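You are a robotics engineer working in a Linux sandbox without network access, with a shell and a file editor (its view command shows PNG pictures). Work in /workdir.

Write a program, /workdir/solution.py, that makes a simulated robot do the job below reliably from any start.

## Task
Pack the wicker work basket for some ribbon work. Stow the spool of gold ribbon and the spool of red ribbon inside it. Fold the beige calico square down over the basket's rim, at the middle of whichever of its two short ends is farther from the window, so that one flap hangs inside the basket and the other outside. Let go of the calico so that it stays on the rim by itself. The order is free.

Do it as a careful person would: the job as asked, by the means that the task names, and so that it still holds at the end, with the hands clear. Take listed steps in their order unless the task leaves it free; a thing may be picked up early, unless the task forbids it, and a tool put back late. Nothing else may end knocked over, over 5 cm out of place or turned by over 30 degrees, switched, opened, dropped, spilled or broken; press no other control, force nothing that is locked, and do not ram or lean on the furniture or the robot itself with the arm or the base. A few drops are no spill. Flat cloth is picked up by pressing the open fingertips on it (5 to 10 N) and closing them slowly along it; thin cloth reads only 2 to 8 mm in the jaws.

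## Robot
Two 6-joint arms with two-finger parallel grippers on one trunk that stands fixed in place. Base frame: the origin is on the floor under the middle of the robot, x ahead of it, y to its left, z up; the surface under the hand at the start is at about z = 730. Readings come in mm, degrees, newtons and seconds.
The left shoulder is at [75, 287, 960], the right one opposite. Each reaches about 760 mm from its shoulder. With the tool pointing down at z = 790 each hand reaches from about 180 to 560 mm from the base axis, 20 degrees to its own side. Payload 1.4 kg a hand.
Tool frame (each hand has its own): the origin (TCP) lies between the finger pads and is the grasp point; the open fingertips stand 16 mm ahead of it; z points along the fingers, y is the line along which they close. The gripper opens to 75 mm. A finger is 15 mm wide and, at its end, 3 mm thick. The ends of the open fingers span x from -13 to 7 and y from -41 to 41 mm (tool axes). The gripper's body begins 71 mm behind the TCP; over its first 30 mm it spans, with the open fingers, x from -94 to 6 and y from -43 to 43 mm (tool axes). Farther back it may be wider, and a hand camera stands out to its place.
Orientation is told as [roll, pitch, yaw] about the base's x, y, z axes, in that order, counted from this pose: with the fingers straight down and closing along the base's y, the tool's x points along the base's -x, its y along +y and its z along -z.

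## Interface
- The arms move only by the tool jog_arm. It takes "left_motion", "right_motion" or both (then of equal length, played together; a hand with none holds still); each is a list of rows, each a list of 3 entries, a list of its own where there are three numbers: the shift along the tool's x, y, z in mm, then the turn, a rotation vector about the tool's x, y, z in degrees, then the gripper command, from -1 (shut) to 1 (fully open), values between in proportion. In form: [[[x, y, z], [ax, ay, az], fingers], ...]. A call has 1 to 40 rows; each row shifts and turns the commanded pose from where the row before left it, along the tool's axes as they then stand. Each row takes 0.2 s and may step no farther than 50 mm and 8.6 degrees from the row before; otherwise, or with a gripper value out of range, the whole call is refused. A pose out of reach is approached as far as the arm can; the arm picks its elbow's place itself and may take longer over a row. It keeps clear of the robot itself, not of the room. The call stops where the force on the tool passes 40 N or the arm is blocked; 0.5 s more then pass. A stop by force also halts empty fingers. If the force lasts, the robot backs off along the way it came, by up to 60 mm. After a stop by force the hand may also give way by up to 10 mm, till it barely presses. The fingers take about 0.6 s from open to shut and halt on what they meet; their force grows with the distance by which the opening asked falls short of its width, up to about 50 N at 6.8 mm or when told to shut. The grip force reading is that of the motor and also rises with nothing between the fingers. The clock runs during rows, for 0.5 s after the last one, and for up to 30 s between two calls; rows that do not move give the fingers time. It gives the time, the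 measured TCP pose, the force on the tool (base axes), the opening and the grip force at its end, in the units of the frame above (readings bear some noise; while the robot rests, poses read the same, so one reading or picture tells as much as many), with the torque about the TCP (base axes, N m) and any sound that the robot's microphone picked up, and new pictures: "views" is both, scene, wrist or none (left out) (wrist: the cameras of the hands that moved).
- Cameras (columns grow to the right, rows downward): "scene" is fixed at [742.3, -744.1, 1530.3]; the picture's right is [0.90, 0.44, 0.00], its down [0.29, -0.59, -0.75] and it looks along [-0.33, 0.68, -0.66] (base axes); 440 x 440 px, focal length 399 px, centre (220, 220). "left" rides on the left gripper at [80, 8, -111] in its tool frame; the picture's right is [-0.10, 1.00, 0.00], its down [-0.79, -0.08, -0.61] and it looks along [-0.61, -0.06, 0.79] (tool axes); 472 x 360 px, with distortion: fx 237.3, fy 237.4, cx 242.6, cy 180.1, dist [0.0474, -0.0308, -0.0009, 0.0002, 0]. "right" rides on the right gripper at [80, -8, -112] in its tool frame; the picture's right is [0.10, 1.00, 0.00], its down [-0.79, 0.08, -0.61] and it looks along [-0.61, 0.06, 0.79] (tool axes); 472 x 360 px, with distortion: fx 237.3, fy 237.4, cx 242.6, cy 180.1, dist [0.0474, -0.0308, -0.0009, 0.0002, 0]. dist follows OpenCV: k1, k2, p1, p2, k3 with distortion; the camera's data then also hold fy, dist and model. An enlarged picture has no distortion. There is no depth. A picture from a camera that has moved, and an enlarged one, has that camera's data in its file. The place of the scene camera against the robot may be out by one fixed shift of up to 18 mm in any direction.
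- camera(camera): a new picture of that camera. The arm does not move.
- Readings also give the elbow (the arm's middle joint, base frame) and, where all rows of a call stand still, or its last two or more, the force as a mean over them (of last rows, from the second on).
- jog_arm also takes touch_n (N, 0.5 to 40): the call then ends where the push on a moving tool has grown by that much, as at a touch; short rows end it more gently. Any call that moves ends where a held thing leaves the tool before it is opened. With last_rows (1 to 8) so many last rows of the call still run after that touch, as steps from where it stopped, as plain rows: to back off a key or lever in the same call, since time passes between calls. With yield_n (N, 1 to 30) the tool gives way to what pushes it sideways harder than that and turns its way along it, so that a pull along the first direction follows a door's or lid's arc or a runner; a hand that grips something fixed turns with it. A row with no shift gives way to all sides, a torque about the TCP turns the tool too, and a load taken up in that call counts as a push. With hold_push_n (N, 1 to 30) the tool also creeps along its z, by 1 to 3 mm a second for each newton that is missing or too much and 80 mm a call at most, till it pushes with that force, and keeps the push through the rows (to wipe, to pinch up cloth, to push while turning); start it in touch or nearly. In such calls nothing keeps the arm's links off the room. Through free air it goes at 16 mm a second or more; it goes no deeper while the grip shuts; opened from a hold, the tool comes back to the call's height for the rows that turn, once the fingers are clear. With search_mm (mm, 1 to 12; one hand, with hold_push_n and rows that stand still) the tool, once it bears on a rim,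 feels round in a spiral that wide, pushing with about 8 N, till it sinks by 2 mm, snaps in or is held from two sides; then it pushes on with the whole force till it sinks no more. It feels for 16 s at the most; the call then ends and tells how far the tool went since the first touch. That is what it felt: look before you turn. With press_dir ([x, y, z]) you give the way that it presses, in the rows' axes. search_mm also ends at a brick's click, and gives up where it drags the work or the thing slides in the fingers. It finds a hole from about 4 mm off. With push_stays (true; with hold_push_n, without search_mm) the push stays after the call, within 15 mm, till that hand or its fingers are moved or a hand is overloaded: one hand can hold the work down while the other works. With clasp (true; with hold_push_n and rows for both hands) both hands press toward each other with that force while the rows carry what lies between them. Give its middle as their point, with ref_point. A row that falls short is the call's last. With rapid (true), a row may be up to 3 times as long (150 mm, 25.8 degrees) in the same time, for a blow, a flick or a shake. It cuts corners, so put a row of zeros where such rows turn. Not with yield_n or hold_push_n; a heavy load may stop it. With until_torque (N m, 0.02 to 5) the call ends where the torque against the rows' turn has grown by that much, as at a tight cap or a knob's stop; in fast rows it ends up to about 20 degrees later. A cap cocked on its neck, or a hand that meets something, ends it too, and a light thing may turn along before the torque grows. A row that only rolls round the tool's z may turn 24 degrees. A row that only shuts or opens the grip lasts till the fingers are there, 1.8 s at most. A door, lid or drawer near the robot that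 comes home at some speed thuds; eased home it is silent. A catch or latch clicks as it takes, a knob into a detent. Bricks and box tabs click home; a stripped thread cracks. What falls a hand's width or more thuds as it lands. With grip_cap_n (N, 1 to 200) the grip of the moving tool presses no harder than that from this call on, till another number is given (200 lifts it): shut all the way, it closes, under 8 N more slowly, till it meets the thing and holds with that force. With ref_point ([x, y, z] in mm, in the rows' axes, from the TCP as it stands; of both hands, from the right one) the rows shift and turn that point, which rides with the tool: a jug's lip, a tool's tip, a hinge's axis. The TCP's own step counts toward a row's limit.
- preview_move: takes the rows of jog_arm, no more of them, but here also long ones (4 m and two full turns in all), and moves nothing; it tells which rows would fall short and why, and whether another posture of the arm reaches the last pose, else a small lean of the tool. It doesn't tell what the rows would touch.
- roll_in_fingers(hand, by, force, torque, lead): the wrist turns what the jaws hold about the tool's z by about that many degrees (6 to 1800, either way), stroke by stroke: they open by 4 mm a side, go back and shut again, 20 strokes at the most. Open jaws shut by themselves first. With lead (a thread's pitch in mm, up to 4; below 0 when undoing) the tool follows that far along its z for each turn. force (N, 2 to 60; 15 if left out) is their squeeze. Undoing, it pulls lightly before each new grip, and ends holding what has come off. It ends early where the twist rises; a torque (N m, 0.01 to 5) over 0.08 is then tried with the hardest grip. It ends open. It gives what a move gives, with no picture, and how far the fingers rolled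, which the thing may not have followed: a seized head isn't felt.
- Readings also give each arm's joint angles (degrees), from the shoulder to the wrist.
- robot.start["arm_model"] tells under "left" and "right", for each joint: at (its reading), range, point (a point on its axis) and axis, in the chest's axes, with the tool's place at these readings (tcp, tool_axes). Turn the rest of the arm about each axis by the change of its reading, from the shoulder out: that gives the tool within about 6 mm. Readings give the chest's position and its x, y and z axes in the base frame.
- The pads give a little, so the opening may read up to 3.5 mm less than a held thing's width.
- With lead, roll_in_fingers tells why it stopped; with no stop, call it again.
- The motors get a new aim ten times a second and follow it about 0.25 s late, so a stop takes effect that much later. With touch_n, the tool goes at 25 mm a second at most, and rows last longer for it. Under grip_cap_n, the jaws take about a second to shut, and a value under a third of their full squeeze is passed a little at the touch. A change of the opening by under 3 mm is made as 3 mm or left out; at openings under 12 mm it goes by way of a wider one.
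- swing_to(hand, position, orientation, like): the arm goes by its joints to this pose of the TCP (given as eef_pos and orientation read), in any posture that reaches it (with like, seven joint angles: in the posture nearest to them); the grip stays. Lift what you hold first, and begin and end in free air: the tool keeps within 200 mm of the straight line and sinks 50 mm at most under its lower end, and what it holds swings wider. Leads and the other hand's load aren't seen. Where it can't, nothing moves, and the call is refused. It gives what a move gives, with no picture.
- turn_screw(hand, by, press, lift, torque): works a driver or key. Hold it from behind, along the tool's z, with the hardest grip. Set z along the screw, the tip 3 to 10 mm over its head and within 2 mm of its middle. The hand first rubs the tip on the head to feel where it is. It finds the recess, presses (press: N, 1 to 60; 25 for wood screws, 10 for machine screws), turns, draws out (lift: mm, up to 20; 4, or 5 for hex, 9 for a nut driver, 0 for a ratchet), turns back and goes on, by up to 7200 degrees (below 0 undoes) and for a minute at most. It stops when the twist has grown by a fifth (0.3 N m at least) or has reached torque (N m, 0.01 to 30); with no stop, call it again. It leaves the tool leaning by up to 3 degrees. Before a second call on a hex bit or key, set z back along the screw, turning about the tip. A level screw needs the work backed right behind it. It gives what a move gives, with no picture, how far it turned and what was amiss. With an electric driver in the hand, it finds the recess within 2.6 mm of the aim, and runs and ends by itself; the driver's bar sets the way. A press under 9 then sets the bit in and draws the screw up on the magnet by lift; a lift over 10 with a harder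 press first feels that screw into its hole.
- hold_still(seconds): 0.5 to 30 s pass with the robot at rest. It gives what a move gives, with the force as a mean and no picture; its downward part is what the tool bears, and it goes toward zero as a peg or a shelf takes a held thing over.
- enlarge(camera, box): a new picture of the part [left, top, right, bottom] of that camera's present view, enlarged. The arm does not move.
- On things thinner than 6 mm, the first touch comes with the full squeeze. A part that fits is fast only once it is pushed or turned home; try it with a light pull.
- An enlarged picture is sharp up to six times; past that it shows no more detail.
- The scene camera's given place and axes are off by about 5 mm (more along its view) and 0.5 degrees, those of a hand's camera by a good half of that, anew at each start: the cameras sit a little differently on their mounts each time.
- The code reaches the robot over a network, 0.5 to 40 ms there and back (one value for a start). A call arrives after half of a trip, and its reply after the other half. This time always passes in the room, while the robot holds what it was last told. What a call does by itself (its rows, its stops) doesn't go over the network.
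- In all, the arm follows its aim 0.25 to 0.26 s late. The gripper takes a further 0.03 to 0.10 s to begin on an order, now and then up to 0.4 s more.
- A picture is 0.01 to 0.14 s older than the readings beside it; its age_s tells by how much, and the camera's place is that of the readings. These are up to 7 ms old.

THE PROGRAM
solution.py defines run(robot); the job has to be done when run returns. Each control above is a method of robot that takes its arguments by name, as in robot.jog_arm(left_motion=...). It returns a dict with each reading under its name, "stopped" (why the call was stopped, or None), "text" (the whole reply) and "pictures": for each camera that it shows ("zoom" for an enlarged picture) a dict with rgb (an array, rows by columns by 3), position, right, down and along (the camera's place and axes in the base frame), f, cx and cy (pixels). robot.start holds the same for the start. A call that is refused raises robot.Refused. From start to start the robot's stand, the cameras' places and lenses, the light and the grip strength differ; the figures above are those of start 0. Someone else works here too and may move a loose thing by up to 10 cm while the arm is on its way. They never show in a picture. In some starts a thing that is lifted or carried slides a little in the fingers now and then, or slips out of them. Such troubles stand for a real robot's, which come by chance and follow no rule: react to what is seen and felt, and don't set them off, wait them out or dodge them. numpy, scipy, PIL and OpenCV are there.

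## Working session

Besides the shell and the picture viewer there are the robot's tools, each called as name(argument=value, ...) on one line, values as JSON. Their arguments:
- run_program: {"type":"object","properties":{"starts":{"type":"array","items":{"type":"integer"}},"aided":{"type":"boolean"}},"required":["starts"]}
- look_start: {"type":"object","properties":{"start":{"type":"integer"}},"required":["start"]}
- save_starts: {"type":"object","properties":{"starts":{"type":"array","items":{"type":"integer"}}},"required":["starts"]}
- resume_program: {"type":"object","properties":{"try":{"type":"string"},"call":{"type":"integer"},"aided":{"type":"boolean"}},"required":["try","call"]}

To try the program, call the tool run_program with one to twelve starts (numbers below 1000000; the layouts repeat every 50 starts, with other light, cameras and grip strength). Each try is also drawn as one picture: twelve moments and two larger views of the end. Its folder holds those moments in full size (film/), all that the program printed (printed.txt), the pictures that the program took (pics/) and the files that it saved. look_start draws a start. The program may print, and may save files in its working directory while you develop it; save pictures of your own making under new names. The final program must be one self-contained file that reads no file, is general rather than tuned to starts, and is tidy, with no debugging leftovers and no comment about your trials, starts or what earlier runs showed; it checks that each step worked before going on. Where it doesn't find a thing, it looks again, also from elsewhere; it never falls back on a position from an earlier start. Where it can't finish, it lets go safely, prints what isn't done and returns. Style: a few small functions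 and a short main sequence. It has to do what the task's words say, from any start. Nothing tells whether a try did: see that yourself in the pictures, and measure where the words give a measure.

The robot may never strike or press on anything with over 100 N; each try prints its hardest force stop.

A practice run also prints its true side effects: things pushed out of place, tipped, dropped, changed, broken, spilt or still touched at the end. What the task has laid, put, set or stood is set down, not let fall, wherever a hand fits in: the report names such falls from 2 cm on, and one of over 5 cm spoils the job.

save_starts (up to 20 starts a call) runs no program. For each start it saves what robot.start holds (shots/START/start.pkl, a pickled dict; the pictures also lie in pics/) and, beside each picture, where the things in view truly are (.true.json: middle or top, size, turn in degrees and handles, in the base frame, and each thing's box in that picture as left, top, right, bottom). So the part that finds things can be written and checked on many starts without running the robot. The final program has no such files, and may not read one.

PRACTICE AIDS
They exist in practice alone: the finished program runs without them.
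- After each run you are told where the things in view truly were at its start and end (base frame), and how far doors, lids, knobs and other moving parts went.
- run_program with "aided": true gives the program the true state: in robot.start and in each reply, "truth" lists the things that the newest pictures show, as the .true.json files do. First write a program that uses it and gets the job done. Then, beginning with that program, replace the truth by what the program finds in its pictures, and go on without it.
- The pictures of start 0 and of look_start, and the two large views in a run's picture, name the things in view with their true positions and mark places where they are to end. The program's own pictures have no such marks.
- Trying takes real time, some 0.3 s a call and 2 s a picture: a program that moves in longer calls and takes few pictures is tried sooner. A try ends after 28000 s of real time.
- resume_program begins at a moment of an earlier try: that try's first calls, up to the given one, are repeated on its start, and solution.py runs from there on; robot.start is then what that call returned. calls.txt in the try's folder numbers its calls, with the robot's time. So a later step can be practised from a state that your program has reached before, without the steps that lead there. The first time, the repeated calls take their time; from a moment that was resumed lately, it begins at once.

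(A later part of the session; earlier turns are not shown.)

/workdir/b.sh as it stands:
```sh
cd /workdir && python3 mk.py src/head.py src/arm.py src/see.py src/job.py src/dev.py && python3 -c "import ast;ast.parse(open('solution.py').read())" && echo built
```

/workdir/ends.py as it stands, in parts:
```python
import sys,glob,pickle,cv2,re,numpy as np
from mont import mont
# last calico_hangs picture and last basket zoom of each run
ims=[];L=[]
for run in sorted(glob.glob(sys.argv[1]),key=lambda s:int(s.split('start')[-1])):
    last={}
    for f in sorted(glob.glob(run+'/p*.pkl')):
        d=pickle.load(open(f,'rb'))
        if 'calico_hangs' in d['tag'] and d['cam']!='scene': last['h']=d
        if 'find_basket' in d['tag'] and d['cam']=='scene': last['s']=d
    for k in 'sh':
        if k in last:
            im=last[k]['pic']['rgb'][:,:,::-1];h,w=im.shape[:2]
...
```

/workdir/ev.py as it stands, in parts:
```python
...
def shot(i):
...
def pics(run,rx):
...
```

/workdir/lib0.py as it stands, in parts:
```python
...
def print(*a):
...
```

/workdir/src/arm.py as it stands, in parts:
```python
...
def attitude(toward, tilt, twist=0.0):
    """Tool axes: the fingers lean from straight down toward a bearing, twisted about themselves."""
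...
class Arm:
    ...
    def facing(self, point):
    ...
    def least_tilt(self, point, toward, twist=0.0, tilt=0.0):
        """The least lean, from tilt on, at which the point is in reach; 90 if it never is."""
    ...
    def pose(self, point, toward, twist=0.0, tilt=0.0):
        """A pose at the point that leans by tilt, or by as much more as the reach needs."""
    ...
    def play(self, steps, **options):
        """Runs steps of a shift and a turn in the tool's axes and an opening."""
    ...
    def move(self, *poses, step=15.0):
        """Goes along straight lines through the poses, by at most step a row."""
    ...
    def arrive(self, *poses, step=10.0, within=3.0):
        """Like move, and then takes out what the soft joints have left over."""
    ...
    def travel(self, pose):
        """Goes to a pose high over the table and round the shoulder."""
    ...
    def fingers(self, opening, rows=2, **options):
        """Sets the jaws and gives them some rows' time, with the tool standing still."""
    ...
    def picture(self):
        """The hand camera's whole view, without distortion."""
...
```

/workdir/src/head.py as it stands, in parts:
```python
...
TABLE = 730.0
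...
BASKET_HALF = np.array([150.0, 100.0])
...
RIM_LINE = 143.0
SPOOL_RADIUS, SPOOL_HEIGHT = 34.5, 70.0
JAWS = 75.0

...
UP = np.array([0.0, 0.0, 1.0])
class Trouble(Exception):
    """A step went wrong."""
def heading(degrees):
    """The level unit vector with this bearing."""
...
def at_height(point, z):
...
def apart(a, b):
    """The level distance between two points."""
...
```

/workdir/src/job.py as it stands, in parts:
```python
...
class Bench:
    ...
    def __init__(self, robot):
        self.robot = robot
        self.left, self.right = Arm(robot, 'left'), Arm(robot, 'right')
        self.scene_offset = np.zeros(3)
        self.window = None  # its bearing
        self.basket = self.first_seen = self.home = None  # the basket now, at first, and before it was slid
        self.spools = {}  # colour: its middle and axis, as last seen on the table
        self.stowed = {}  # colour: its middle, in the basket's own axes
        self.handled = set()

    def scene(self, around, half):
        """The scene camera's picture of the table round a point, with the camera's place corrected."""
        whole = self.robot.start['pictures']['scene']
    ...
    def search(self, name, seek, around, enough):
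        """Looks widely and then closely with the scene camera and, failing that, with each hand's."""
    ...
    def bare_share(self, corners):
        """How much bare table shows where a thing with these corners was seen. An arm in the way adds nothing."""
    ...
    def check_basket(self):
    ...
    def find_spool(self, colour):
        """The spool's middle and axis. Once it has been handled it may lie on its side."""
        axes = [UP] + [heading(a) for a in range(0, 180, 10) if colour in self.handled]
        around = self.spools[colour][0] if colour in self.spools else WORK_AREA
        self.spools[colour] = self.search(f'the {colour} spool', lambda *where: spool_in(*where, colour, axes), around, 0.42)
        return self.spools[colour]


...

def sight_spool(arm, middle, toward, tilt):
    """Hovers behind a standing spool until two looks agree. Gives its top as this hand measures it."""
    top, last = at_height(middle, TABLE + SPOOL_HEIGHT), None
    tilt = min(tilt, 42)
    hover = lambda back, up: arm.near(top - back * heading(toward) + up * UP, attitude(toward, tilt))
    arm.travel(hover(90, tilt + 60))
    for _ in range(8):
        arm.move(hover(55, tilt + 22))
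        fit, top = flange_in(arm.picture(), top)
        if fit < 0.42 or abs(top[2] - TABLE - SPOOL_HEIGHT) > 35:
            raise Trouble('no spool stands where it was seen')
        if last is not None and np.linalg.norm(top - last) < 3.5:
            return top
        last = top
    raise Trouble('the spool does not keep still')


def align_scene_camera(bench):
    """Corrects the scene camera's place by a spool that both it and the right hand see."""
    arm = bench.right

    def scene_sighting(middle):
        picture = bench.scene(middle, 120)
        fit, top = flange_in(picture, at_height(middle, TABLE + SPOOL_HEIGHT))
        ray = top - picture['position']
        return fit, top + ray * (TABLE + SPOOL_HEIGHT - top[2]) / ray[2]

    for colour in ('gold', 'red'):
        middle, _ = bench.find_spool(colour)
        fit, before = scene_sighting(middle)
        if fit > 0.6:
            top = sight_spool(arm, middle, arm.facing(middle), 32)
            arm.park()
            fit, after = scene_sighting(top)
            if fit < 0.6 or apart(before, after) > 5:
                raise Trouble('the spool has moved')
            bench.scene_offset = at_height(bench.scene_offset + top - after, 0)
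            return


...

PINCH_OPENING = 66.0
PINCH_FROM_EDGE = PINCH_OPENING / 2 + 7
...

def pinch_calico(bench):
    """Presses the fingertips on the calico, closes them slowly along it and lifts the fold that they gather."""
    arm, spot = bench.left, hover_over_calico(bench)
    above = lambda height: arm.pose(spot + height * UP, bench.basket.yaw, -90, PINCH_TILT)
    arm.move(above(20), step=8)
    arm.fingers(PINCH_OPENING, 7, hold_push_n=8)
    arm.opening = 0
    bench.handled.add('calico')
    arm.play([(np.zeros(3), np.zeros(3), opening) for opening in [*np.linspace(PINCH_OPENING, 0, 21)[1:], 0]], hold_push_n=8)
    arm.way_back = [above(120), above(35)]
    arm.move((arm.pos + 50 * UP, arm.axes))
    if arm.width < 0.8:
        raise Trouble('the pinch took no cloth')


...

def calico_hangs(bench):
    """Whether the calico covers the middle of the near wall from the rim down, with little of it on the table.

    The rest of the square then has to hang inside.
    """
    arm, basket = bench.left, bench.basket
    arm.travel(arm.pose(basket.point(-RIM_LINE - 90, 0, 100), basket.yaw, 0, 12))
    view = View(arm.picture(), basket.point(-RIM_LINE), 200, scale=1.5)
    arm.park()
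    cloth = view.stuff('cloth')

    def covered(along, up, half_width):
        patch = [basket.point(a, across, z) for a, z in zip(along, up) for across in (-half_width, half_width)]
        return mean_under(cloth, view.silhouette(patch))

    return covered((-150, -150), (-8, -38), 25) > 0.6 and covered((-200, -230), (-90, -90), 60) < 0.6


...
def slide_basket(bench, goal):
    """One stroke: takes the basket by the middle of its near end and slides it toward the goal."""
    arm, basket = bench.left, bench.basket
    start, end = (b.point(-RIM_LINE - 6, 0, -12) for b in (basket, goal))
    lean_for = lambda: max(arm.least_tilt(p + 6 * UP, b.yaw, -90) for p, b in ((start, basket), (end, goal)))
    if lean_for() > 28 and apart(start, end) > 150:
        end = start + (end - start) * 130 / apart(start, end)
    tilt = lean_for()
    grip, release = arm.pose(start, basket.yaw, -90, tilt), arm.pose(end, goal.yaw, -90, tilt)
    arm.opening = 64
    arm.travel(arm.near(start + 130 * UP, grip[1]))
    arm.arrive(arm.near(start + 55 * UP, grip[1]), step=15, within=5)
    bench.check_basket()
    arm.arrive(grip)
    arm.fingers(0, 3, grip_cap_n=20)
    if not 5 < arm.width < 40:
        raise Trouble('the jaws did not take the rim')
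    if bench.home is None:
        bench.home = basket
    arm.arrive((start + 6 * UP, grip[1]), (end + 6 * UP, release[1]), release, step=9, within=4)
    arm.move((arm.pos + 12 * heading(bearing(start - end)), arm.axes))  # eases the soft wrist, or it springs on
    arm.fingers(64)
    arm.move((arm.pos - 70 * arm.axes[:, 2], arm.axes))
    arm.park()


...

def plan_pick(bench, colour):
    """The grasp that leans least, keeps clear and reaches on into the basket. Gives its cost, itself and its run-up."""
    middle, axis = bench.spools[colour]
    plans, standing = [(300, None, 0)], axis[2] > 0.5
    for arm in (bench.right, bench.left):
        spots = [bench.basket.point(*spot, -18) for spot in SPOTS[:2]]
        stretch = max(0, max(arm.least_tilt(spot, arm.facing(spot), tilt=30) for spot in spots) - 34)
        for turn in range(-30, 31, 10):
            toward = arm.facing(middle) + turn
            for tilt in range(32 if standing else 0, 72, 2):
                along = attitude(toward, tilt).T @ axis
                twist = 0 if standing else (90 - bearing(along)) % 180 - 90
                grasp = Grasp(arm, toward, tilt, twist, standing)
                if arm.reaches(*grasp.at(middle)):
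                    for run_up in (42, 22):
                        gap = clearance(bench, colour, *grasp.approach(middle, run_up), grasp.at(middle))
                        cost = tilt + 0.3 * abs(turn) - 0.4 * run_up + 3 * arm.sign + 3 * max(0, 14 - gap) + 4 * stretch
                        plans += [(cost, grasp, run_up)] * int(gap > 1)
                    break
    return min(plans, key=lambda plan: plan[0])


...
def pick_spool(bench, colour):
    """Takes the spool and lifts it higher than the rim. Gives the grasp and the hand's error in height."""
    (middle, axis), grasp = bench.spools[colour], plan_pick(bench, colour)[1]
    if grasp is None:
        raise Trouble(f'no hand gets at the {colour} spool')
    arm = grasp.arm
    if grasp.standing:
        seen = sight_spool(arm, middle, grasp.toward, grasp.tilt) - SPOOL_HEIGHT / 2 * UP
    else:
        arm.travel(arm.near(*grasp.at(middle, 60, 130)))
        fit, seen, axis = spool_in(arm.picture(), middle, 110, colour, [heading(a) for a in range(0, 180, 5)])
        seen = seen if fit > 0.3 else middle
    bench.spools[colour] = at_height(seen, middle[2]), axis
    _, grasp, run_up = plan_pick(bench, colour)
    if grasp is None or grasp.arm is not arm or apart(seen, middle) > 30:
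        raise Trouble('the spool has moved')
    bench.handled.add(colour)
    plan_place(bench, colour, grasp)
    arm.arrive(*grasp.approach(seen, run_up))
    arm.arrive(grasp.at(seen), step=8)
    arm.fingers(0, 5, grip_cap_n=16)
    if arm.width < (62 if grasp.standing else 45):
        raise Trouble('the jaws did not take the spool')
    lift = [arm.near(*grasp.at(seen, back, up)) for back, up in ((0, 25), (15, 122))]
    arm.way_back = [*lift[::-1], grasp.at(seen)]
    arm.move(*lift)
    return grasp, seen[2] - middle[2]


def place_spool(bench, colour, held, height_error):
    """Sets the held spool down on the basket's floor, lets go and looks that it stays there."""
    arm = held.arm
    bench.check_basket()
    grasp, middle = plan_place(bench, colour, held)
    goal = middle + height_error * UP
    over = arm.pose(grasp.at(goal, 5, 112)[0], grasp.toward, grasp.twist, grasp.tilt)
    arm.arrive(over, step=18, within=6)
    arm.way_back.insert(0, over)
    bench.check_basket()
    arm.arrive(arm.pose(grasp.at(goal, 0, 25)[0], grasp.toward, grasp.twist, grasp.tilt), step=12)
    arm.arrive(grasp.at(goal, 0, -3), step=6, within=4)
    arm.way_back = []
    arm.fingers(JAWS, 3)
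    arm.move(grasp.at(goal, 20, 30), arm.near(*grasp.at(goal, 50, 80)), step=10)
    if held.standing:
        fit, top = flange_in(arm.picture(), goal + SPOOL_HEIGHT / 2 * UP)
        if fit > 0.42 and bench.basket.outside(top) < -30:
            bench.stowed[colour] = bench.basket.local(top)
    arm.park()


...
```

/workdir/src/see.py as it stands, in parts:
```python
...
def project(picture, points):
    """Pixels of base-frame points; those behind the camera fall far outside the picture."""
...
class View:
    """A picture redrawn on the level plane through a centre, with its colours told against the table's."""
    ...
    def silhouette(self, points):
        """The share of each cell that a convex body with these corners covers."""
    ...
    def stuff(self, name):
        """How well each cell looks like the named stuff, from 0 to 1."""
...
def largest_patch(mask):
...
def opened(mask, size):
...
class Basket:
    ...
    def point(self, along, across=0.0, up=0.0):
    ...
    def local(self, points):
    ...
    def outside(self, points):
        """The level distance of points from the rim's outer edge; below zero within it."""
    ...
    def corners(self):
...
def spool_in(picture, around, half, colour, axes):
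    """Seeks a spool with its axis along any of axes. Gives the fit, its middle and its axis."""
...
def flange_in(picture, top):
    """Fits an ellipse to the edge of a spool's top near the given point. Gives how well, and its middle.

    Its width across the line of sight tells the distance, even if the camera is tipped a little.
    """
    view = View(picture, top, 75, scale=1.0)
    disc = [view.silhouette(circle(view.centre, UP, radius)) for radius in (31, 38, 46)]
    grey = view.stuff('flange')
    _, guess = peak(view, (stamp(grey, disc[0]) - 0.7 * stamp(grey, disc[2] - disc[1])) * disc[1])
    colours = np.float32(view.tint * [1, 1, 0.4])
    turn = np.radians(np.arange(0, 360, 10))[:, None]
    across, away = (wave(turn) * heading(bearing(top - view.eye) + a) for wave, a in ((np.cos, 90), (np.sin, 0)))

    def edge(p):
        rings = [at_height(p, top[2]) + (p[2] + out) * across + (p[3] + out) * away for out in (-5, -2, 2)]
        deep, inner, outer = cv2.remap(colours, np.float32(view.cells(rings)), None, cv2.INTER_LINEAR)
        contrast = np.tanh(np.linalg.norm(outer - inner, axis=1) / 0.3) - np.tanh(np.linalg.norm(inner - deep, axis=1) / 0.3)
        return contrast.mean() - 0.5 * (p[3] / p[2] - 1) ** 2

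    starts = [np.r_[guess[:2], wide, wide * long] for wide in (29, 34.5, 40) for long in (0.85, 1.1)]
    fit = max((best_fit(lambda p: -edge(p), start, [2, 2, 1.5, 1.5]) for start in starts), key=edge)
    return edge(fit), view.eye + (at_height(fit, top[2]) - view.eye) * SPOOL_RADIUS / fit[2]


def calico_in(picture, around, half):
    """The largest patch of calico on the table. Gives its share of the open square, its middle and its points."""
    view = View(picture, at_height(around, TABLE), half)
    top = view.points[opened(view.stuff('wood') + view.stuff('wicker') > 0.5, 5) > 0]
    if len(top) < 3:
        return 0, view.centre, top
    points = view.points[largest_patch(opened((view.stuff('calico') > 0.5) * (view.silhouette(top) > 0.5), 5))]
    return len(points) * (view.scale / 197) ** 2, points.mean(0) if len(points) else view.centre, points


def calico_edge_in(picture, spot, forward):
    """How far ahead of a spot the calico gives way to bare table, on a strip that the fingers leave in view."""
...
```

```bash
cd /workdir && python3 - <<'E'
import re
s=open('src/see.py').read()
s=s.replace("""for wide in (29, 34.5, 40) for long in (0.85, 1.1)]""","""for wide in (27, 32, 37) for long in (0.85, 1.1)]""")
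s=s.replace('''def calico_in(picture, around, half):
    """The largest patch of calico on the table. Gives its share of the open square, its middle and its points."""
    view = View(picture, at_height(around, TABLE), half)
    top = view.points[opened(view.stuff('wood') + view.stuff('wicker') > 0.5, 5) > 0]
    if len(top) < 3:
        return 0, view.centre, top
    points = view.points[largest_patch(opened((view.stuff('calico') > 0.5) * (view.silhouette(top) > 0.5), 5))]
    return len(points) * (view.scale / 197) ** 2, points.mean(0) if len(points) else view.centre, points
''','''def calico_in(picture, around, half, basket):
    """The largest patch of calico on the table by the basket. Gives its share of the square, its middle and its points."""
    view = View(picture, at_height(around, TABLE), half)
    top = view.points[opened(view.stuff('wood') + view.stuff('wicker') > 0.5, 5) > 0]
    if len(top) < 3:
        return 0, view.centre, top
    near_by = np.linalg.norm(view.points - basket.point(-300), axis=-1) < 330
    table = near_by & (view.silhouette(top) > 0.5) & (view.silhouette(basket.corners()) < 0.5)
    points = view.points[largest_patch(opened((view.stuff('calico') > 0.5) & table, 5))]
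    return len(points) * (view.scale / CALICO_SIDE) ** 2, points.mean(0) if len(points) else view.centre, points
''')
s=s.replace('''def calico_in(''','''def spool_top_in(picture, around, colour):
    """Seeks a standing spool near a point. Gives how well its top fits and the top's middle."""
    fit, middle, _ = spool_in(picture, around, 140, colour, [UP])
    return flange_in(picture, at_height(middle, TABLE + SPOOL_HEIGHT)) if fit > 0.25 else (0, middle)


def calico_in(''')
open('src/see.py','w').write(s)
h=open('src/head.py').read()
h=h.replace("JAWS = 75.0","CALICO_SIDE = 195.0\nJAWS = 75.0")
open('src/head.py','w').write(h)

j=open('src/job.py').read()
def sub(a,b):
    global j
    assert j.count(a)==1,(j.count(a),a)
    j=j.replace(a,b)
sub("""        self.handled = set()
""","""        self.handled = set()
        self.left_error = np.zeros(3)  # where the left hand measures things, less where the scene camera does
        self.pinch_tilt, self.pinched_edge = -6.0, None
""")
sub("""        self.spools[colour] = self.search(f'the {colour} spool', lambda *where: spool_in(*where, colour, axes), around, 0.42)
        return self.spools[colour]
""","""        found = self.search(f'the {colour} spool', lambda *where: spool_in(*where, colour, axes), around, 0.42)
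        if colour not in self.spools or colour in self.handled or apart(found[0], around) > 45:
            self.spools[colour] = found
        return self.spools[colour]
""")
a=j.index("def sight_spool");b=j.index("def align_scene_camera")
j=j[:a]+'''def sight_spool(arm, colour, middle, toward, tilt):
    """Hovers behind a standing spool until two looks agree. Gives its top as this hand measures it."""
    top, last = at_height(middle, TABLE + SPOOL_HEIGHT), None
    hover = lambda back, up: arm.near(top - back * heading(toward) + up * UP, attitude(toward, min(tilt, 42)))
    arm.travel(hover(70, 110))
    for _ in range(8):
        arm.move(hover(25, 68))
        fit, top = spool_top_in(arm.picture(), top, colour)
        if fit < 0.42 or abs(top[2] - TABLE - SPOOL_HEIGHT) > 45:
            raise Trouble('no spool stands where it was seen')
        if last is not None and np.linalg.norm(top - last) < 4:
            return top
        last = top
    raise Trouble('the spool does not keep still')


'''+j[b:]
sub("sight_spool(arm, middle, arm.facing(middle), 32)","sight_spool(arm, colour, middle, arm.facing(middle), 32)")
sub("sight_spool(arm, middle, grasp.toward, grasp.tilt)","sight_spool(arm, colour, middle, grasp.toward, grasp.tilt)")
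a=j.index("PINCH_OPENING = 66.0");b=j.index("def calico_hangs")
j=j[:a]+'''PINCH_FROM_EDGE = JAWS / 2 + 7


def hover_over_calico(bench):
    """Brings the open left hand low over the middle of the calico's edge next to the basket.

    Gives the spot under the hand and how far that is from the edge.
    """
    arm, basket = bench.left, bench.basket
    points = bench.search('the calico', lambda *where: calico_in(*where, basket), basket.point(-300), 0.15)[1]
    bare, flat = bench.bare_share(points), 'calico' not in bench.handled
    along, across, _ = basket.local(points).T
    near, far = np.percentile(along, [1, 99])
    seen = edge = max(far, near + CALICO_SIDE * flat)  # the basket may hide this edge from the scene camera
    for look in range(4):
        pinch = min(edge - PINCH_FROM_EDGE, -BASKET_HALF[0] - 55)
        spot = at_height(basket.point(pinch, np.percentile(across, [3, 97]).mean()), TABLE)
        if look == 0:
            arm.travel(arm.pose(spot + 150 * UP, basket.yaw, -90, bench.pinch_tilt))
        arm.arrive(arm.pose(spot + 38 * UP, basket.yaw, -90, bench.pinch_tilt), step=15)
        ahead = calico_edge_in(arm.picture(), spot, basket.axes[0])
        if ahead is None:
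            raise Trouble("the calico's edge is not where it was seen")
        edge, before = pinch + ahead, edge
        if abs(edge - before) < 4:
            break
    if bench.bare_share(points) > bare + 0.06:
        raise Trouble('the calico has moved')
    if flat:
        bench.left_error = np.clip(edge - seen, -20, 20) * basket.axes[0]
    return spot, ahead


def pinch_calico(bench):
    """Presses the fingertips on the calico, closes them slowly along it and lifts the fold that they gather.

    Gives how far the pinch is from the edge. A miss drags the calico along with the one fingertip
    that bore on it, which tells how to lean the hand next time.
    """
    arm, yaw = bench.left, bench.basket.yaw
    spot, from_edge = hover_over_calico(bench)
    edge = spot @ heading(yaw) + from_edge
    if bench.pinched_edge is not None:
        bench.pinch_tilt = np.clip(bench.pinch_tilt - 4 * np.sign(edge - bench.pinched_edge), -14, 6)
    above = lambda height: arm.pose(spot + height * UP, yaw, -90, bench.pinch_tilt)
    arm.move(above(20), step=8)
    bench.handled.add('calico')
    arm.fingers(JAWS, 7, hold_push_n=8)
    arm.opening = 0
    arm.play([(np.zeros(3), np.zeros(3), opening) for opening in [*np.linspace(JAWS, 0, 23)[1:], 0]], hold_push_n=8)
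    arm.way_back = [above(120), above(35)]
    arm.move((arm.pos + 50 * UP, arm.axes))
    bench.pinched_edge = edge if arm.width < 0.8 else None
    if arm.width < 0.8:
        raise Trouble('the pinch took no cloth')
    return from_edge


def fold_over_rim(bench, from_edge):
    """Draws the pinched calico up the near wall and down into the basket, and lets go."""
    arm, basket = bench.left, bench.basket
    radius = np.clip(CALICO_SIDE / 2 + 4 - from_edge, 42, 70)  # from the rim to the pinch, for two equal flaps

    def tips_at(inward, up):
        tips = basket.point(inward - RIM_LINE, 0, up) + bench.left_error
        axes = arm.pose(tips + 10 * UP, basket.yaw, -90, 10)[1]
        return arm.pose(tips - 16 * axes[:, 2], basket.yaw, -90, 10)

    tilt = arm.least_tilt(basket.point(radius - RIM_LINE) + bench.left_error, basket.yaw, -90, 10)
    end = min(130, 180 - tilt - np.degrees(np.arcsin(32 * np.cos(np.radians(tilt)) / radius)))
    arc = [tips_at(radius * np.sin(a), radius * np.cos(a)) for a in np.radians([37, *np.linspace(60, end, 4)])]
    way_out = [tips_at(radius, 15), tips_at(radius - 10, 80)]
    arm.move(tips_at(-90, 40))
    bench.check_basket()
    arm.move(tips_at(-45, radius + 17), tips_at(0, radius + 24), tips_at(radius / 2, radius + 24))
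    arm.arrive(arc[0], within=5)
    arm.arrive(*arc[1:], within=5)
    arm.way_back = []
    arm.fingers(20)
    arm.move(*way_out, step=12)


'''+j[b:]
sub("""        pinch_calico(bench)
        fold_over_rim(bench)
""","""        fold_over_rim(bench, pinch_calico(bench))
""")
sub("return covered((-150, -150), (-8, -38), 25) > 0.6 and","return covered((-150, -150), (-8, -38), 45) > 0.45 and")
sub("start, end = (b.point(-RIM_LINE - 6, 0, -12) for b in (basket, goal))","start, end = (b.point(-RIM_LINE - 6, 0, -12) + bench.left_error for b in (basket, goal))")
sub('''def plan_pick(bench, colour):
    """The grasp that leans least, keeps clear and reaches on into the basket. Gives its cost, itself and its run-up."""''','''def plan_pick(bench, colour, arms=None):
    """The grasp that leans least, keeps clear and reaches on into the basket. Gives its cost, itself and its run-up."""''')
sub("    for arm in (bench.right, bench.left):\n        spots","    for arm in arms or (bench.right, bench.left):\n        spots")
sub('''    """Takes the spool and lifts it higher than the rim. Gives the grasp and the hand's error in height."""
    (middle, axis), grasp = bench.spools[colour], plan_pick(bench, colour)[1]
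''','''    """Takes the spool and lifts it higher than the rim. Gives the grasp and the error of the hand's readings."""
    (middle, axis), (cost, grasp, _) = bench.spools[colour], plan_pick(bench, colour)
''')
sub('''    _, grasp, run_up = plan_pick(bench, colour)
    if grasp is None or grasp.arm is not arm or apart(seen, middle) > 30:
''','''    new_cost, grasp, run_up = plan_pick(bench, colour, [arm])
    moved = apart(seen, middle) > 25
    if grasp is None or moved and new_cost > cost + 20:
''')
sub("    return grasp, seen[2] - middle[2]","    return grasp, (seen - middle) * [not moved, not moved, 1]")
sub("def place_spool(bench, colour, held, height_error):","def place_spool(bench, colour, held, error):")
sub("goal = middle + height_error * UP","goal = middle + error")
sub("""        fit, top = flange_in(arm.picture(), goal + SPOOL_HEIGHT / 2 * UP)
        if fit > 0.42 and bench.basket.outside(top) < -30:
            bench.stowed[colour] = bench.basket.local(top)
""","""        fit, top = flange_in(arm.picture(), goal + SPOOL_HEIGHT / 2 * UP)
        if fit > 0.42 and bench.basket.outside(top - error) < -30:
            bench.stowed[colour] = bench.basket.local(top - error)
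""")
open('src/job.py','w').write(j)
E
bash b.sh
cat > ev11.py <<'E'
from ev import *
# flange fit on scene zooms
for d in pics('runs/018_*','scene:scene<scene_sighting'):
    sp=[t for t in d['truth'] if t['name']=='ribbon spool']
    p=d['pic']
    c=min((np.array(t['centre']) for t in sp),key=lambda c:np.linalg.norm(project(p,c)-np.array(p['rgb'].shape[1::-1])/2))
    f,m,_=spool_in(p,c,120,'gold',[UP]);fit,top=flange_in(p,at_height(m,800));ray=top-p['position'];t2=top+ray*(800-top[2])/ray[2]
    print(d['name'],'%.2f %.2f'%(f,fit),(m-c)[:2],(t2-c)[:2],int(top[2]))
E
python3 ev11.py
```

```text
built
018_11:003 0.76 0.93 [-20.  -2.] [-18.81  -1.36] 805
018_11:006 0.76 0.93 [-20.  -2.] [-18.84  -1.35] 803
018_12:003 0.47 0.91 [ -6. -12.] [ -5.3  -12.19] 791
018_12:006 0.48 0.90 [ -6. -14.] [ -5.42 -12.28] 793
018_13:003 0.58 0.89 [8. 2.] [6.73 1.83] 792
018_13:006 0.57 0.89 [8. 0.] [6.7  1.72] 792
018_14:003 0.61 0.92 [ -8. -12.] [-7.33 -9.92] 791
018_14:007 0.58 0.92 [ -8. -12.] [-7.52 -9.92] 789
018_15:003 0.66 0.88 [-16.  10.] [-14.66  11.02] 797
018_15:008 0.64 0.89 [-16.  12.] [-14.68  11.07] 796
018_15:013 0.65 0.88 [-16.  10.] [-14.58  10.97] 798
018_15:018 0.65 0.89 [-16.  10.] [-14.63  11.02] 798
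018_16:003 0.71 0.93 [14. -4.] [12.43 -3.64] 801
018_16:006 0.72 0.93 [14. -4.] [12.41 -3.6 ] 801
018_18:003 0.74 0.94 [ 2. -6.] [ 1.42 -5.52] 800
018_18:006 0.75 0.93 [ 2. -6.] [ 1.47 -5.67] 798
018_2:003 0.70 0.94 [-16.  16.] [-15.95  15.76] 805
018_2:006 0.71 0.94 [-16.  16.] [-15.92  15.83] 804
018_3:003 0.79 0.91 [-8. 14.] [-9.03 12.76] 801
018_3:006 0.79 0.91 [-8. 14.] [-9.06 12.81] 798
018_5:003 0.71 0.93 [10.  6.] [9.17 5.86] 797
018_5:006 0.71 0.93 [10.  6.] [9.15 5.75] 798
```

run_program(starts=[2,3,12,15,16,17,19,20], aided=true)

```text
start 2: the program ran to its end; ended at 231 s after 181 calls; force stops 0; side effects: none; picture: runs/019_start2/film.png
truly, at the start (base frame, mm): ribbon spool middle [556.0, -193.0, 765.0], turned 32.0 degrees; work basket middle [655.0, 60.0, 775.0], turned 0.0 degrees; ribbon spool middle [590.0, -85.0, 765.0], turned -90.0 degrees; calico square middle [360.0, 101.0, 731.0], its own corners [[254.0, 201.0, 731.0], [256.0, 7.0, 732.0], [453.0, 8.0, 733.0], [451.0, 201.0, 732.0]], 100% lying open; woven pouch middle [343.0, -447.0, 747.0]; dotted lining middle [315.0, -578.0, 733.0], its own corners [[217.0, -512.0, 733.0], [318.0, -690.0, 734.0], [403.0, -621.0, 736.0], [323.0, -489.0, 746.0]], 100% lying open; gold strap end middle [320.0, -338.0, 732.0]; gold strap middle [434.0, -352.0, 760.0]; woven pouch middle [415.0, -326.0, 748.0]; flowered ribbon end middle [501.0, -518.0, 734.0]; flowered ribbon middle [564.0, -533.0, 734.0]; leather tag middle [555.0, 244.0, 731.0], turned -82.0 degrees; gold ribbon middle [477.0, -208.0, 731.0]; crochet hook middle [510.0, -166.0, 732.0], turned -90.0 degrees
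truly, at the end (base frame, mm): ribbon spool middle [618.0, 64.0, 774.0], turned 65.0 degrees; work basket middle [655.0, 52.0, 775.0], turned -4.0 degrees; ribbon spool middle [594.0, -75.0, 765.0], turned -89.0 degrees; calico square middle [523.0, 41.0, 785.0], its own corners [[487.0, 57.0, 735.0], [505.0, -46.0, 797.0], [529.0, 2.0, 739.0], [503.0, 90.0, 835.0]], 25% lying open; dotted lining middle [315.0, -578.0, 733.0], its own corners [[217.0, -512.0, 733.0], [318.0, -690.0, 734.0], [403.0, -621.0, 736.0], [323.0, -489.0, 746.0]], 100% lying open; woven pouch middle [343.0, -447.0, 747.0]; pressing board middle [375.0, 490.0, 741.0], turned -90.0 degrees; sponge middle [-110.0, 690.0, 816.0]; gold strap end middle [320.0, -338.0, 732.0]; gold strap middle [434.0, -352.0, 760.0]; iron heat dial middle [400.0, 840.0, 817.0], turned to 0.0 degrees (shut 0.0, open 270.0); woven pouch middle [415.0, -326.0, 747.0]; flowered ribbon end middle [501.0, -518.0, 734.0]; iron middle [385.0, 840.0, 814.0], turned 0.0 degrees; heatproof iron rest middle [385.0, 840.0, 734.0], turned -90.0 degrees
truly, parts that move: iron heat dial turns from 0 (shut) to 270 (open) degrees: 0 at the start, 0 to 0 on the way, 0 at the end; eyelet press lever turns from 0 (shut) to 40 (open) degrees: -0 at the start, -0 to -0 on the way, -0 at the end
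done: calico on the rim
done: gold spool in the basket
NOT DONE: red spool in the basket: no hand gets at the red spool
done: basket back in its place

start 3: the program ran to its end; ended at 281 s after 216 calls; force stops 0; side effects: none; picture: runs/019_start3/film.png
truly, at the start (base frame, mm): ribbon spool middle [506.0, -93.0, 765.0], turned 32.0 degrees; work basket middle [605.0, 160.0, 775.0], turned 0.0 degrees; ribbon spool middle [540.0, 15.0, 765.0], turned -90.0 degrees; calico square middle [310.0, 201.0, 731.0], its own corners [[204.0, 301.0, 731.0], [206.0, 107.0, 732.0], [403.0, 108.0, 733.0], [401.0, 301.0, 732.0]], 100% lying open; woven pouch middle [293.0, -347.0, 747.0]; dotted lining middle [265.0, -478.0, 733.0], its own corners [[167.0, -412.0, 733.0], [268.0, -590.0, 734.0], [353.0, -521.0, 736.0], [273.0, -389.0, 746.0]], 100% lying open; gold strap middle [384.0, -252.0, 760.0]; flowered ribbon end middle [451.0, -418.0, 734.0]; gold strap end middle [270.0, -238.0, 732.0]; woven pouch middle [365.0, -226.0, 748.0]; flowered ribbon middle [514.0, -433.0, 734.0]; leather tag middle [505.0, 344.0, 731.0], turned -82.0 degrees; binder clip arm middle [534.0, -584.0, 741.0], turned to -0.0 degrees (shut 0.0, open 34.0); crochet hook middle [460.0, -66.0, 732.0], turned -90.0 degrees; binder clip middle [537.0, -584.0, 735.0], turned -98.0 degrees; gold ribbon middle [427.0, -108.0, 731.0]
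truly, at the end (base frame, mm): ribbon spool middle [506.0, -93.0, 765.0], turned 32.0 degrees; work basket middle [611.0, 170.0, 775.0], turned 1.0 degrees; ribbon spool middle [540.0, 15.0, 765.0], turned -90.0 degrees; calico square middle [464.0, 171.0, 784.0], its own corners [[475.0, 193.0, 731.0], [431.0, 115.0, 733.0], [483.0, 102.0, 759.0], [481.0, 246.0, 777.0]], 24% lying open; dotted lining middle [265.0, -478.0, 733.0], its own corners [[167.0, -412.0, 733.0], [268.0, -590.0, 734.0], [353.0, -521.0, 736.0], [273.0, -389.0, 746.0]], 100% lying open; pressing board middle [325.0, 590.0, 741.0], turned -90.0 degrees; woven pouch middle [293.0, -347.0, 747.0]; flowered ribbon end middle [451.0, -418.0, 734.0]; gold strap end middle [270.0, -238.0, 732.0]; gold strap middle [384.0, -252.0, 760.0]; binder clip arm middle [534.0, -584.0, 741.0], turned to -0.0 degrees (shut 0.0, open 34.0); flowered ribbon middle [514.0, -433.0, 734.0]; leather tag middle [505.0, 344.0, 731.0], turned -82.0 degrees; binder clip middle [537.0, -584.0, 735.0], turned -98.0 degrees; woven pouch middle [365.0, -226.0, 748.0]
truly, parts that move: binder clip arm turns from 0 (shut) to 34 (open) degrees: -0 at the start, -0 to -0 on the way, -0 at the end; eyelet press lever turns from 0 (shut) to 40 (open) degrees: -0 at the start, -0 to -0 on the way, -0 at the end; eyelet press ram slides from 0 (shut) to 22 (open) mm: -0 at the start, -0 to -0 on the way, -0 at the end
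done: calico on the rim
NOT DONE: gold spool in the basket: no spool stands where it was seen
NOT DONE: red spool in the basket: no spool stands where it was seen
done: basket back in its place

start 12: the program ran to its end; ended at 280 s after 193 calls; force stops 0; side effects: none; picture: runs/019_start12/film.png
truly, at the start (base frame, mm): ribbon spool middle [606.0, -193.0, 765.0], turned 32.0 degrees; work basket middle [705.0, 60.0, 775.0], turned 0.0 degrees; ribbon spool middle [640.0, -85.0, 765.0], turned -90.0 degrees; calico square middle [410.0, 101.0, 731.0], its own corners [[304.0, 201.0, 731.0], [306.0, 7.0, 732.0], [503.0, 8.0, 733.0], [501.0, 201.0, 732.0]], 100% lying open; woven pouch middle [393.0, -447.0, 747.0]; dotted lining middle [365.0, -578.0, 733.0], its own corners [[267.0, -512.0, 733.0], [368.0, -690.0, 734.0], [453.0, -621.0, 736.0], [373.0, -489.0, 746.0]], 100% lying open; gold strap end middle [370.0, -338.0, 732.0]; gold strap middle [484.0, -352.0, 760.0]; woven pouch middle [465.0, -326.0, 748.0]; flowered ribbon end middle [551.0, -517.0, 734.0]
truly, at the end (base frame, mm): ribbon spool middle [681.0, 108.0, 774.0], turned 73.0 degrees; work basket middle [702.0, 67.0, 775.0], turned -1.0 degrees; ribbon spool middle [708.0, 46.0, 773.0], turned -70.0 degrees; calico square middle [562.0, 58.0, 779.0], its own corners [[540.0, 131.0, 731.0], [538.0, -31.0, 731.0], [614.0, -10.0, 749.0], [575.0, 88.0, 748.0]], 28% lying open; dotted lining middle [365.0, -578.0, 733.0], its own corners [[267.0, -512.0, 733.0], [368.0, -690.0, 734.0], [453.0, -621.0, 736.0], [373.0, -489.0, 746.0]], 100% lying open; woven pouch middle [393.0, -447.0, 747.0]; pressing board middle [425.0, 490.0, 741.0], turned -90.0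 degrees; gold strap end middle [371.0, -338.0, 732.0]; gold strap middle [484.0, -352.0, 760.0]; woven pouch middle [465.0, -326.0, 747.0]
done: calico on the rim
done: gold spool in the basket
done: red spool in the basket
done: basket back in its place

start 15: the program ran to its end; ended at 207 s after 150 calls; force stops 0; side effects: none; picture: runs/019_start15/film.png
truly, at the start (base frame, mm): ribbon spool middle [506.0, -93.0, 765.0], turned 32.0 degrees; work basket middle [605.0, 160.0, 775.0], turned 0.0 degrees; ribbon spool middle [540.0, 15.0, 765.0], turned -90.0 degrees; calico square middle [310.0, 201.0, 731.0], its own corners [[204.0, 301.0, 731.0], [206.0, 107.0, 732.0], [403.0, 108.0, 733.0], [401.0, 301.0, 732.0]], 100% lying open; woven pouch middle [293.0, -347.0, 747.0]; dotted lining middle [265.0, -478.0, 733.0], its own corners [[167.0, -412.0, 733.0], [268.0, -590.0, 734.0], [353.0, -521.0, 736.0], [273.0, -389.0, 746.0]], 100% lying open; flowered ribbon end middle [451.0, -418.0, 734.0]; gold strap middle [384.0, -252.0, 760.0]; gold strap end middle [270.0, -238.0, 732.0]; woven pouch middle [365.0, -226.0, 748.0]; flowered ribbon middle [514.0, -433.0, 734.0]; binder clip arm middle [534.0, -584.0, 741.0], turned to -0.0 degrees (shut 0.0, open 34.0); crochet hook middle [460.0, -66.0, 732.0], turned -90.0 degrees; leather tag middle [505.0, 344.0, 731.0], turned -82.0 degrees; gold ribbon middle [427.0, -108.0, 731.0]; leather tag middle [557.0, 340.0, 731.0], turned -91.0 degrees
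truly, at the end (base frame, mm): ribbon spool middle [636.0, 125.0, 773.0], turned 73.0 degrees; work basket middle [604.0, 162.0, 775.0], turned 0.0 degrees; ribbon spool middle [539.0, 196.0, 773.0], turned -37.0 degrees; calico square middle [458.0, 148.0, 783.0], its own corners [[438.0, 144.0, 732.0], [456.0, 82.0, 730.0], [499.0, 97.0, 739.0], [438.0, 207.0, 805.0]], 20% lying open; dotted lining middle [265.0, -478.0, 733.0], its own corners [[167.0, -412.0, 733.0], [268.0, -590.0, 734.0], [353.0, -521.0, 736.0], [273.0, -389.0, 746.0]], 100% lying open; pressing board middle [325.0, 590.0, 741.0], turned -90.0 degrees; woven pouch middle [293.0, -347.0, 747.0]; flowered ribbon end middle [451.0, -417.0, 734.0]; gold strap end middle [270.0, -238.0, 732.0]; binder clip arm middle [534.0, -584.0, 741.0], turned to -0.0 degrees (shut 0.0, open 34.0); gold strap middle [384.0, -252.0, 760.0]; flowered ribbon middle [514.0, -433.0, 734.0]; unfinished pouch middle [507.0, -740.0, 742.0]
truly, parts that move: binder clip arm turns from 0 (shut) to 34 (open) degrees: -0 at the start, -0 to -0 on the way, -0 at the end; eyelet press lever turns from 0 (shut) to 40 (open) degrees: -0 at the start, -0 to -0 on the way, -0 at the end
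done: calico on the rim
done: gold spool in the basket
done: red spool in the basket
done: basket back in its place

start 16: the program ran to its end; ended at 217 s after 151 calls; force stops 0; side effects: none; picture: runs/019_start16/film.png
truly, at the start (base frame, mm): ribbon spool middle [606.0, -143.0, 765.0], turned 32.0 degrees; work basket middle [705.0, 110.0, 775.0], turned 0.0 degrees; ribbon spool middle [640.0, -35.0, 765.0], turned -90.0 degrees; calico square middle [410.0, 151.0, 731.0], its own corners [[304.0, 251.0, 731.0], [306.0, 57.0, 732.0], [503.0, 58.0, 733.0], [501.0, 251.0, 732.0]], 100% lying open; woven pouch middle [393.0, -397.0, 747.0]; dotted lining middle [365.0, -528.0, 733.0], its own corners [[267.0, -462.0, 733.0], [368.0, -640.0, 734.0], [453.0, -571.0, 736.0], [373.0, -439.0, 746.0]], 100% lying open; gold strap end middle [370.0, -288.0, 732.0]; gold strap middle [484.0, -302.0, 760.0]; woven pouch middle [465.0, -276.0, 748.0]; flowered ribbon end middle [551.0, -468.0, 734.0]; leather tag middle [605.0, 294.0, 731.0], turned -82.0 degrees; flowered ribbon middle [614.0, -483.0, 734.0]
truly, at the end (base frame, mm): ribbon spool middle [758.0, 86.0, 774.0], turned 72.0 degrees; work basket middle [699.0, 115.0, 775.0], turned 1.0 degrees; ribbon spool middle [637.0, 131.0, 773.0], turned -62.0 degrees; calico square middle [553.0, 128.0, 780.0], its own corners [[551.0, 199.0, 731.0], [500.0, 57.0, 731.0], [568.0, 79.0, 757.0], [570.0, 150.0, 749.0]], 29% lying open; dotted lining middle [365.0, -528.0, 733.0], its own corners [[267.0, -462.0, 733.0], [368.0, -640.0, 734.0], [453.0, -571.0, 736.0], [373.0, -439.0, 746.0]], 100% lying open; pressing board middle [425.0, 540.0, 741.0], turned -90.0 degrees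; woven pouch middle [393.0, -397.0, 747.0]; gold strap end middle [370.0, -288.0, 732.0]; gold strap middle [484.0, -302.0, 760.0]
done: calico on the rim
done: gold spool in the basket
done: red spool in the basket
done: basket back in its place

start 17: the program ran to its end; ended at 204 s after 148 calls; force stops 0; side effects: none; picture: runs/019_start17/film.png
truly, at the start (base frame, mm): ribbon spool middle [556.0, -93.0, 765.0], turned 32.0 degrees; work basket middle [655.0, 160.0, 775.0], turned 0.0 degrees; ribbon spool middle [590.0, 15.0, 765.0], turned -90.0 degrees; calico square middle [360.0, 201.0, 731.0], its own corners [[254.0, 301.0, 731.0], [256.0, 107.0, 732.0], [453.0, 108.0, 733.0], [451.0, 301.0, 732.0]], 100% lying open; dotted lining middle [315.0, -478.0, 733.0], its own corners [[217.0, -412.0, 733.0], [318.0, -590.0, 734.0], [403.0, -521.0, 736.0], [323.0, -389.0, 746.0]], 100% lying open; woven pouch middle [343.0, -347.0, 747.0]; gold strap end middle [320.0, -238.0, 732.0]; gold strap middle [434.0, -252.0, 760.0]; flowered ribbon end middle [501.0, -418.0, 734.0]; woven pouch middle [415.0, -226.0, 748.0]; flowered ribbon middle [564.0, -433.0, 734.0]; crochet hook middle [510.0, -66.0, 732.0], turned -90.0 degrees; gold ribbon middle [477.0, -108.0, 731.0]; leather tag middle [555.0, 344.0, 731.0], turned -82.0 degrees
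truly, at the end (base frame, mm): ribbon spool middle [733.0, 142.0, 774.0], turned 55.0 degrees; work basket middle [651.0, 171.0, 775.0], turned 6.0 degrees; ribbon spool middle [602.0, 200.0, 773.0], turned -79.0 degrees; calico square middle [513.0, 140.0, 779.0], its own corners [[480.0, 227.0, 731.0], [515.0, 41.0, 731.0], [573.0, 84.0, 744.0], [534.0, 240.0, 756.0]], 26% lying open; dotted lining middle [315.0, -478.0, 733.0], its own corners [[217.0, -412.0, 733.0], [318.0, -590.0, 734.0], [403.0, -521.0, 736.0], [323.0, -389.0, 746.0]], 100% lying open; pressing board middle [375.0, 590.0, 741.0], turned -90.0 degrees; woven pouch middle [343.0, -347.0, 747.0]; sponge middle [-110.0, 790.0, 816.0]; flowered ribbon end middle [501.0, -418.0, 734.0]; gold strap end middle [320.0, -238.0, 732.0]
done: calico on the rim
done: gold spool in the basket
done: red spool in the basket
done: basket back in its place

start 19: the program ran to its end; ended at 461 s after 309 calls; force stops 0; side effects: none; picture: runs/019_start19/film.png
truly, at the start (base frame, mm): ribbon spool middle [556.0, -143.0, 765.0], turned 32.0 degrees; work basket middle [655.0, 110.0, 775.0], turned 0.0 degrees; ribbon spool middle [590.0, -35.0, 765.0], turned -90.0 degrees; calico square middle [360.0, 151.0, 731.0], its own corners [[254.0, 251.0, 731.0], [256.0, 57.0, 732.0], [453.0, 58.0, 733.0], [451.0, 251.0, 732.0]], 100% lying open; woven pouch middle [343.0, -397.0, 747.0]; dotted lining middle [315.0, -528.0, 733.0], its own corners [[217.0, -462.0, 733.0], [318.0, -640.0, 734.0], [403.0, -571.0, 736.0], [323.0, -439.0, 746.0]], 100% lying open; gold strap end middle [320.0, -288.0, 732.0]; gold strap middle [434.0, -302.0, 760.0]; woven pouch middle [415.0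, -276.0, 748.0]; flowered ribbon end middle [501.0, -468.0, 734.0]; flowered ribbon middle [564.0, -483.0, 734.0]; leather tag middle [555.0, 294.0, 731.0], turned -82.0 degrees; leather tag middle [607.0, 290.0, 731.0], turned -91.0 degrees; gold ribbon middle [477.0, -158.0, 731.0]
truly, at the end (base frame, mm): ribbon spool middle [707.0, 81.0, 774.0], turned 59.0 degrees; work basket middle [658.0, 121.0, 775.0], turned 5.0 degrees; ribbon spool middle [611.0, 147.0, 773.0], turned -58.0 degrees; calico square middle [513.0, 123.0, 784.0], its own corners [[454.0, 199.0, 731.0], [498.0, 42.0, 731.0], [543.0, 49.0, 738.0], [512.0, 189.0, 824.0]], 21% lying open; dotted lining middle [315.0, -528.0, 733.0], its own corners [[217.0, -462.0, 733.0], [318.0, -640.0, 734.0], [403.0, -571.0, 736.0], [323.0, -439.0, 746.0]], 100% lying open; pressing board middle [375.0, 540.0, 741.0], turned -90.0 degrees; woven pouch middle [343.0, -397.0, 747.0]; gold strap end middle [320.0, -288.0, 732.0]; flowered ribbon end middle [501.0, -468.0, 734.0]; sponge middle [-110.0, 740.0, 816.0]; gold strap middle [434.0, -302.0, 760.0]; woven pouch middle [415.0, -276.0, 747.0]; iron heat dial middle [400.0, 890.0, 817.0], turned to 0.0 degrees (shut 0.0, open 270.0)
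truly, parts that move: iron heat dial turns from 0 (shut) to 270 (open) degrees: 0 at the start, 0 to 0 on the way, 0 at the end; eyelet press lever turns from 0 (shut) to 40 (open) degrees: -0 at the start, -0 to -0 on the way, -0 at the end
done: calico on the rim
done: gold spool in the basket
done: red spool in the basket
done: basket back in its place

start 20: the program ran to its end; ended at 217 s after 157 calls; force stops 0; side effects: none; picture: runs/019_start20/film.png
truly, at the start (base frame, mm): ribbon spool middle [556.0, -193.0, 765.0], turned 32.0 degrees; work basket middle [655.0, 60.0, 775.0], turned 0.0 degrees; ribbon spool middle [590.0, -85.0, 765.0], turned -90.0 degrees; calico square middle [360.0, 101.0, 731.0], its own corners [[254.0, 201.0, 731.0], [256.0, 7.0, 732.0], [453.0, 8.0, 733.0], [451.0, 201.0, 732.0]], 100% lying open; woven pouch middle [343.0, -447.0, 747.0]; dotted lining middle [315.0, -578.0, 733.0], its own corners [[217.0, -512.0, 733.0], [318.0, -690.0, 734.0], [403.0, -621.0, 736.0], [323.0, -489.0, 746.0]], 100% lying open; gold strap end middle [320.0, -338.0, 732.0]; gold strap middle [434.0, -352.0, 760.0]; woven pouch middle [415.0, -326.0, 748.0]; flowered ribbon end middle [501.0, -518.0, 734.0]; leather tag middle [555.0, 244.0, 731.0], turned -82.0 degrees; flowered ribbon middle [564.0, -533.0, 734.0]; leather tag middle [607.0, 240.0, 731.0], turned -91.0 degrees; gold ribbon middle [477.0, -208.0, 731.0]
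truly, at the end (base frame, mm): ribbon spool middle [618.0, 101.0, 774.0], turned 61.0 degrees; work basket middle [654.0, 62.0, 775.0], turned 3.0 degrees; ribbon spool middle [664.0, 35.0, 773.0], turned -72.0 degrees; calico square middle [517.0, 64.0, 781.0], its own corners [[475.0, 115.0, 731.0], [495.0, 10.0, 731.0], [551.0, -18.0, 744.0], [530.0, 128.0, 738.0]], 28% lying open; dotted lining middle [315.0, -578.0, 733.0], its own corners [[217.0, -512.0, 733.0], [318.0, -690.0, 734.0], [403.0, -621.0, 736.0], [323.0, -489.0, 746.0]], 100% lying open; woven pouch middle [343.0, -447.0, 747.0]; pressing board middle [375.0, 490.0, 741.0], turned -90.0 degrees; gold strap end middle [320.0, -338.0, 732.0]; sponge middle [-110.0, 690.0, 816.0]; gold strap middle [434.0, -352.0, 760.0]; iron heat dial middle [400.0, 840.0, 817.0], turned to 0.0 degrees (shut 0.0, open 270.0); woven pouch middle [415.0, -326.0, 747.0]; flowered ribbon end middle [501.0, -518.0, 734.0]; iron middle [385.0, 840.0, 814.0], turned 0.0 degrees; heatproof iron rest middle [385.0, 840.0, 734.0], turned -90.0 degrees; spray bottle middle [-100.0, 880.0, 935.0], turned -90.0 degrees
truly, parts that move: iron heat dial turns from 0 (shut) to 270 (open) degrees: 0 at the start, 0 to 0 on the way, 0 at the end; eyelet press lever turns from 0 (shut) to 40 (open) degrees: -0 at the start, -0 to -0 on the way, -0 at the end; eyelet press ram slides from 0 (shut) to 22 (open) mm: -0 at the start, -0 to -0 on the way, -0 at the end
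done: calico on the rim
done: gold spool in the basket
done: red spool in the basket
done: basket back in its place
```

```bash
cd /workdir; python3 sm.py 'runs/019_*' | cut -c1-600; python3 ends.py 'runs/019_*' 4 1
```

```text
019_start2 e56 e46 w2.0 [111] stopped in row 5 (right hand): the arm was blocked (hand on something  [134] no hand gets at the red spool [140] no hand gets at the red spool [146] no hand gets at the red spool [152] no hand gets at the red spool [158] no hand gets at the red spool
019_start3 e46 w2.0 [55] no spool stands where it was seen [66] no spool stands where it was seen [77] no spool stands where it was seen [88] no spool stands where it was seen [99] no spool stands where it was seen [110] no spool stands where it was seen [136] no spool stands where it was seen [147] no spool stands where it was seen [158] no spool stands where it was seen [169] no spool stands where it was seen [180] no spool stands where it was seen [191] no spool stands where it was seen
019_start12 e48 w1.4 [118] the spool has moved
019_start15 e51 e45 w1.8
019_start16 e40 e45 w1.4
019_start17 e52 e44 w2.0
019_start19 e45 w1.8 [113] the basket does not come to its place [179] the basket does not come to its place [282] SHORT
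019_start20 e53 e46 w1.6
```

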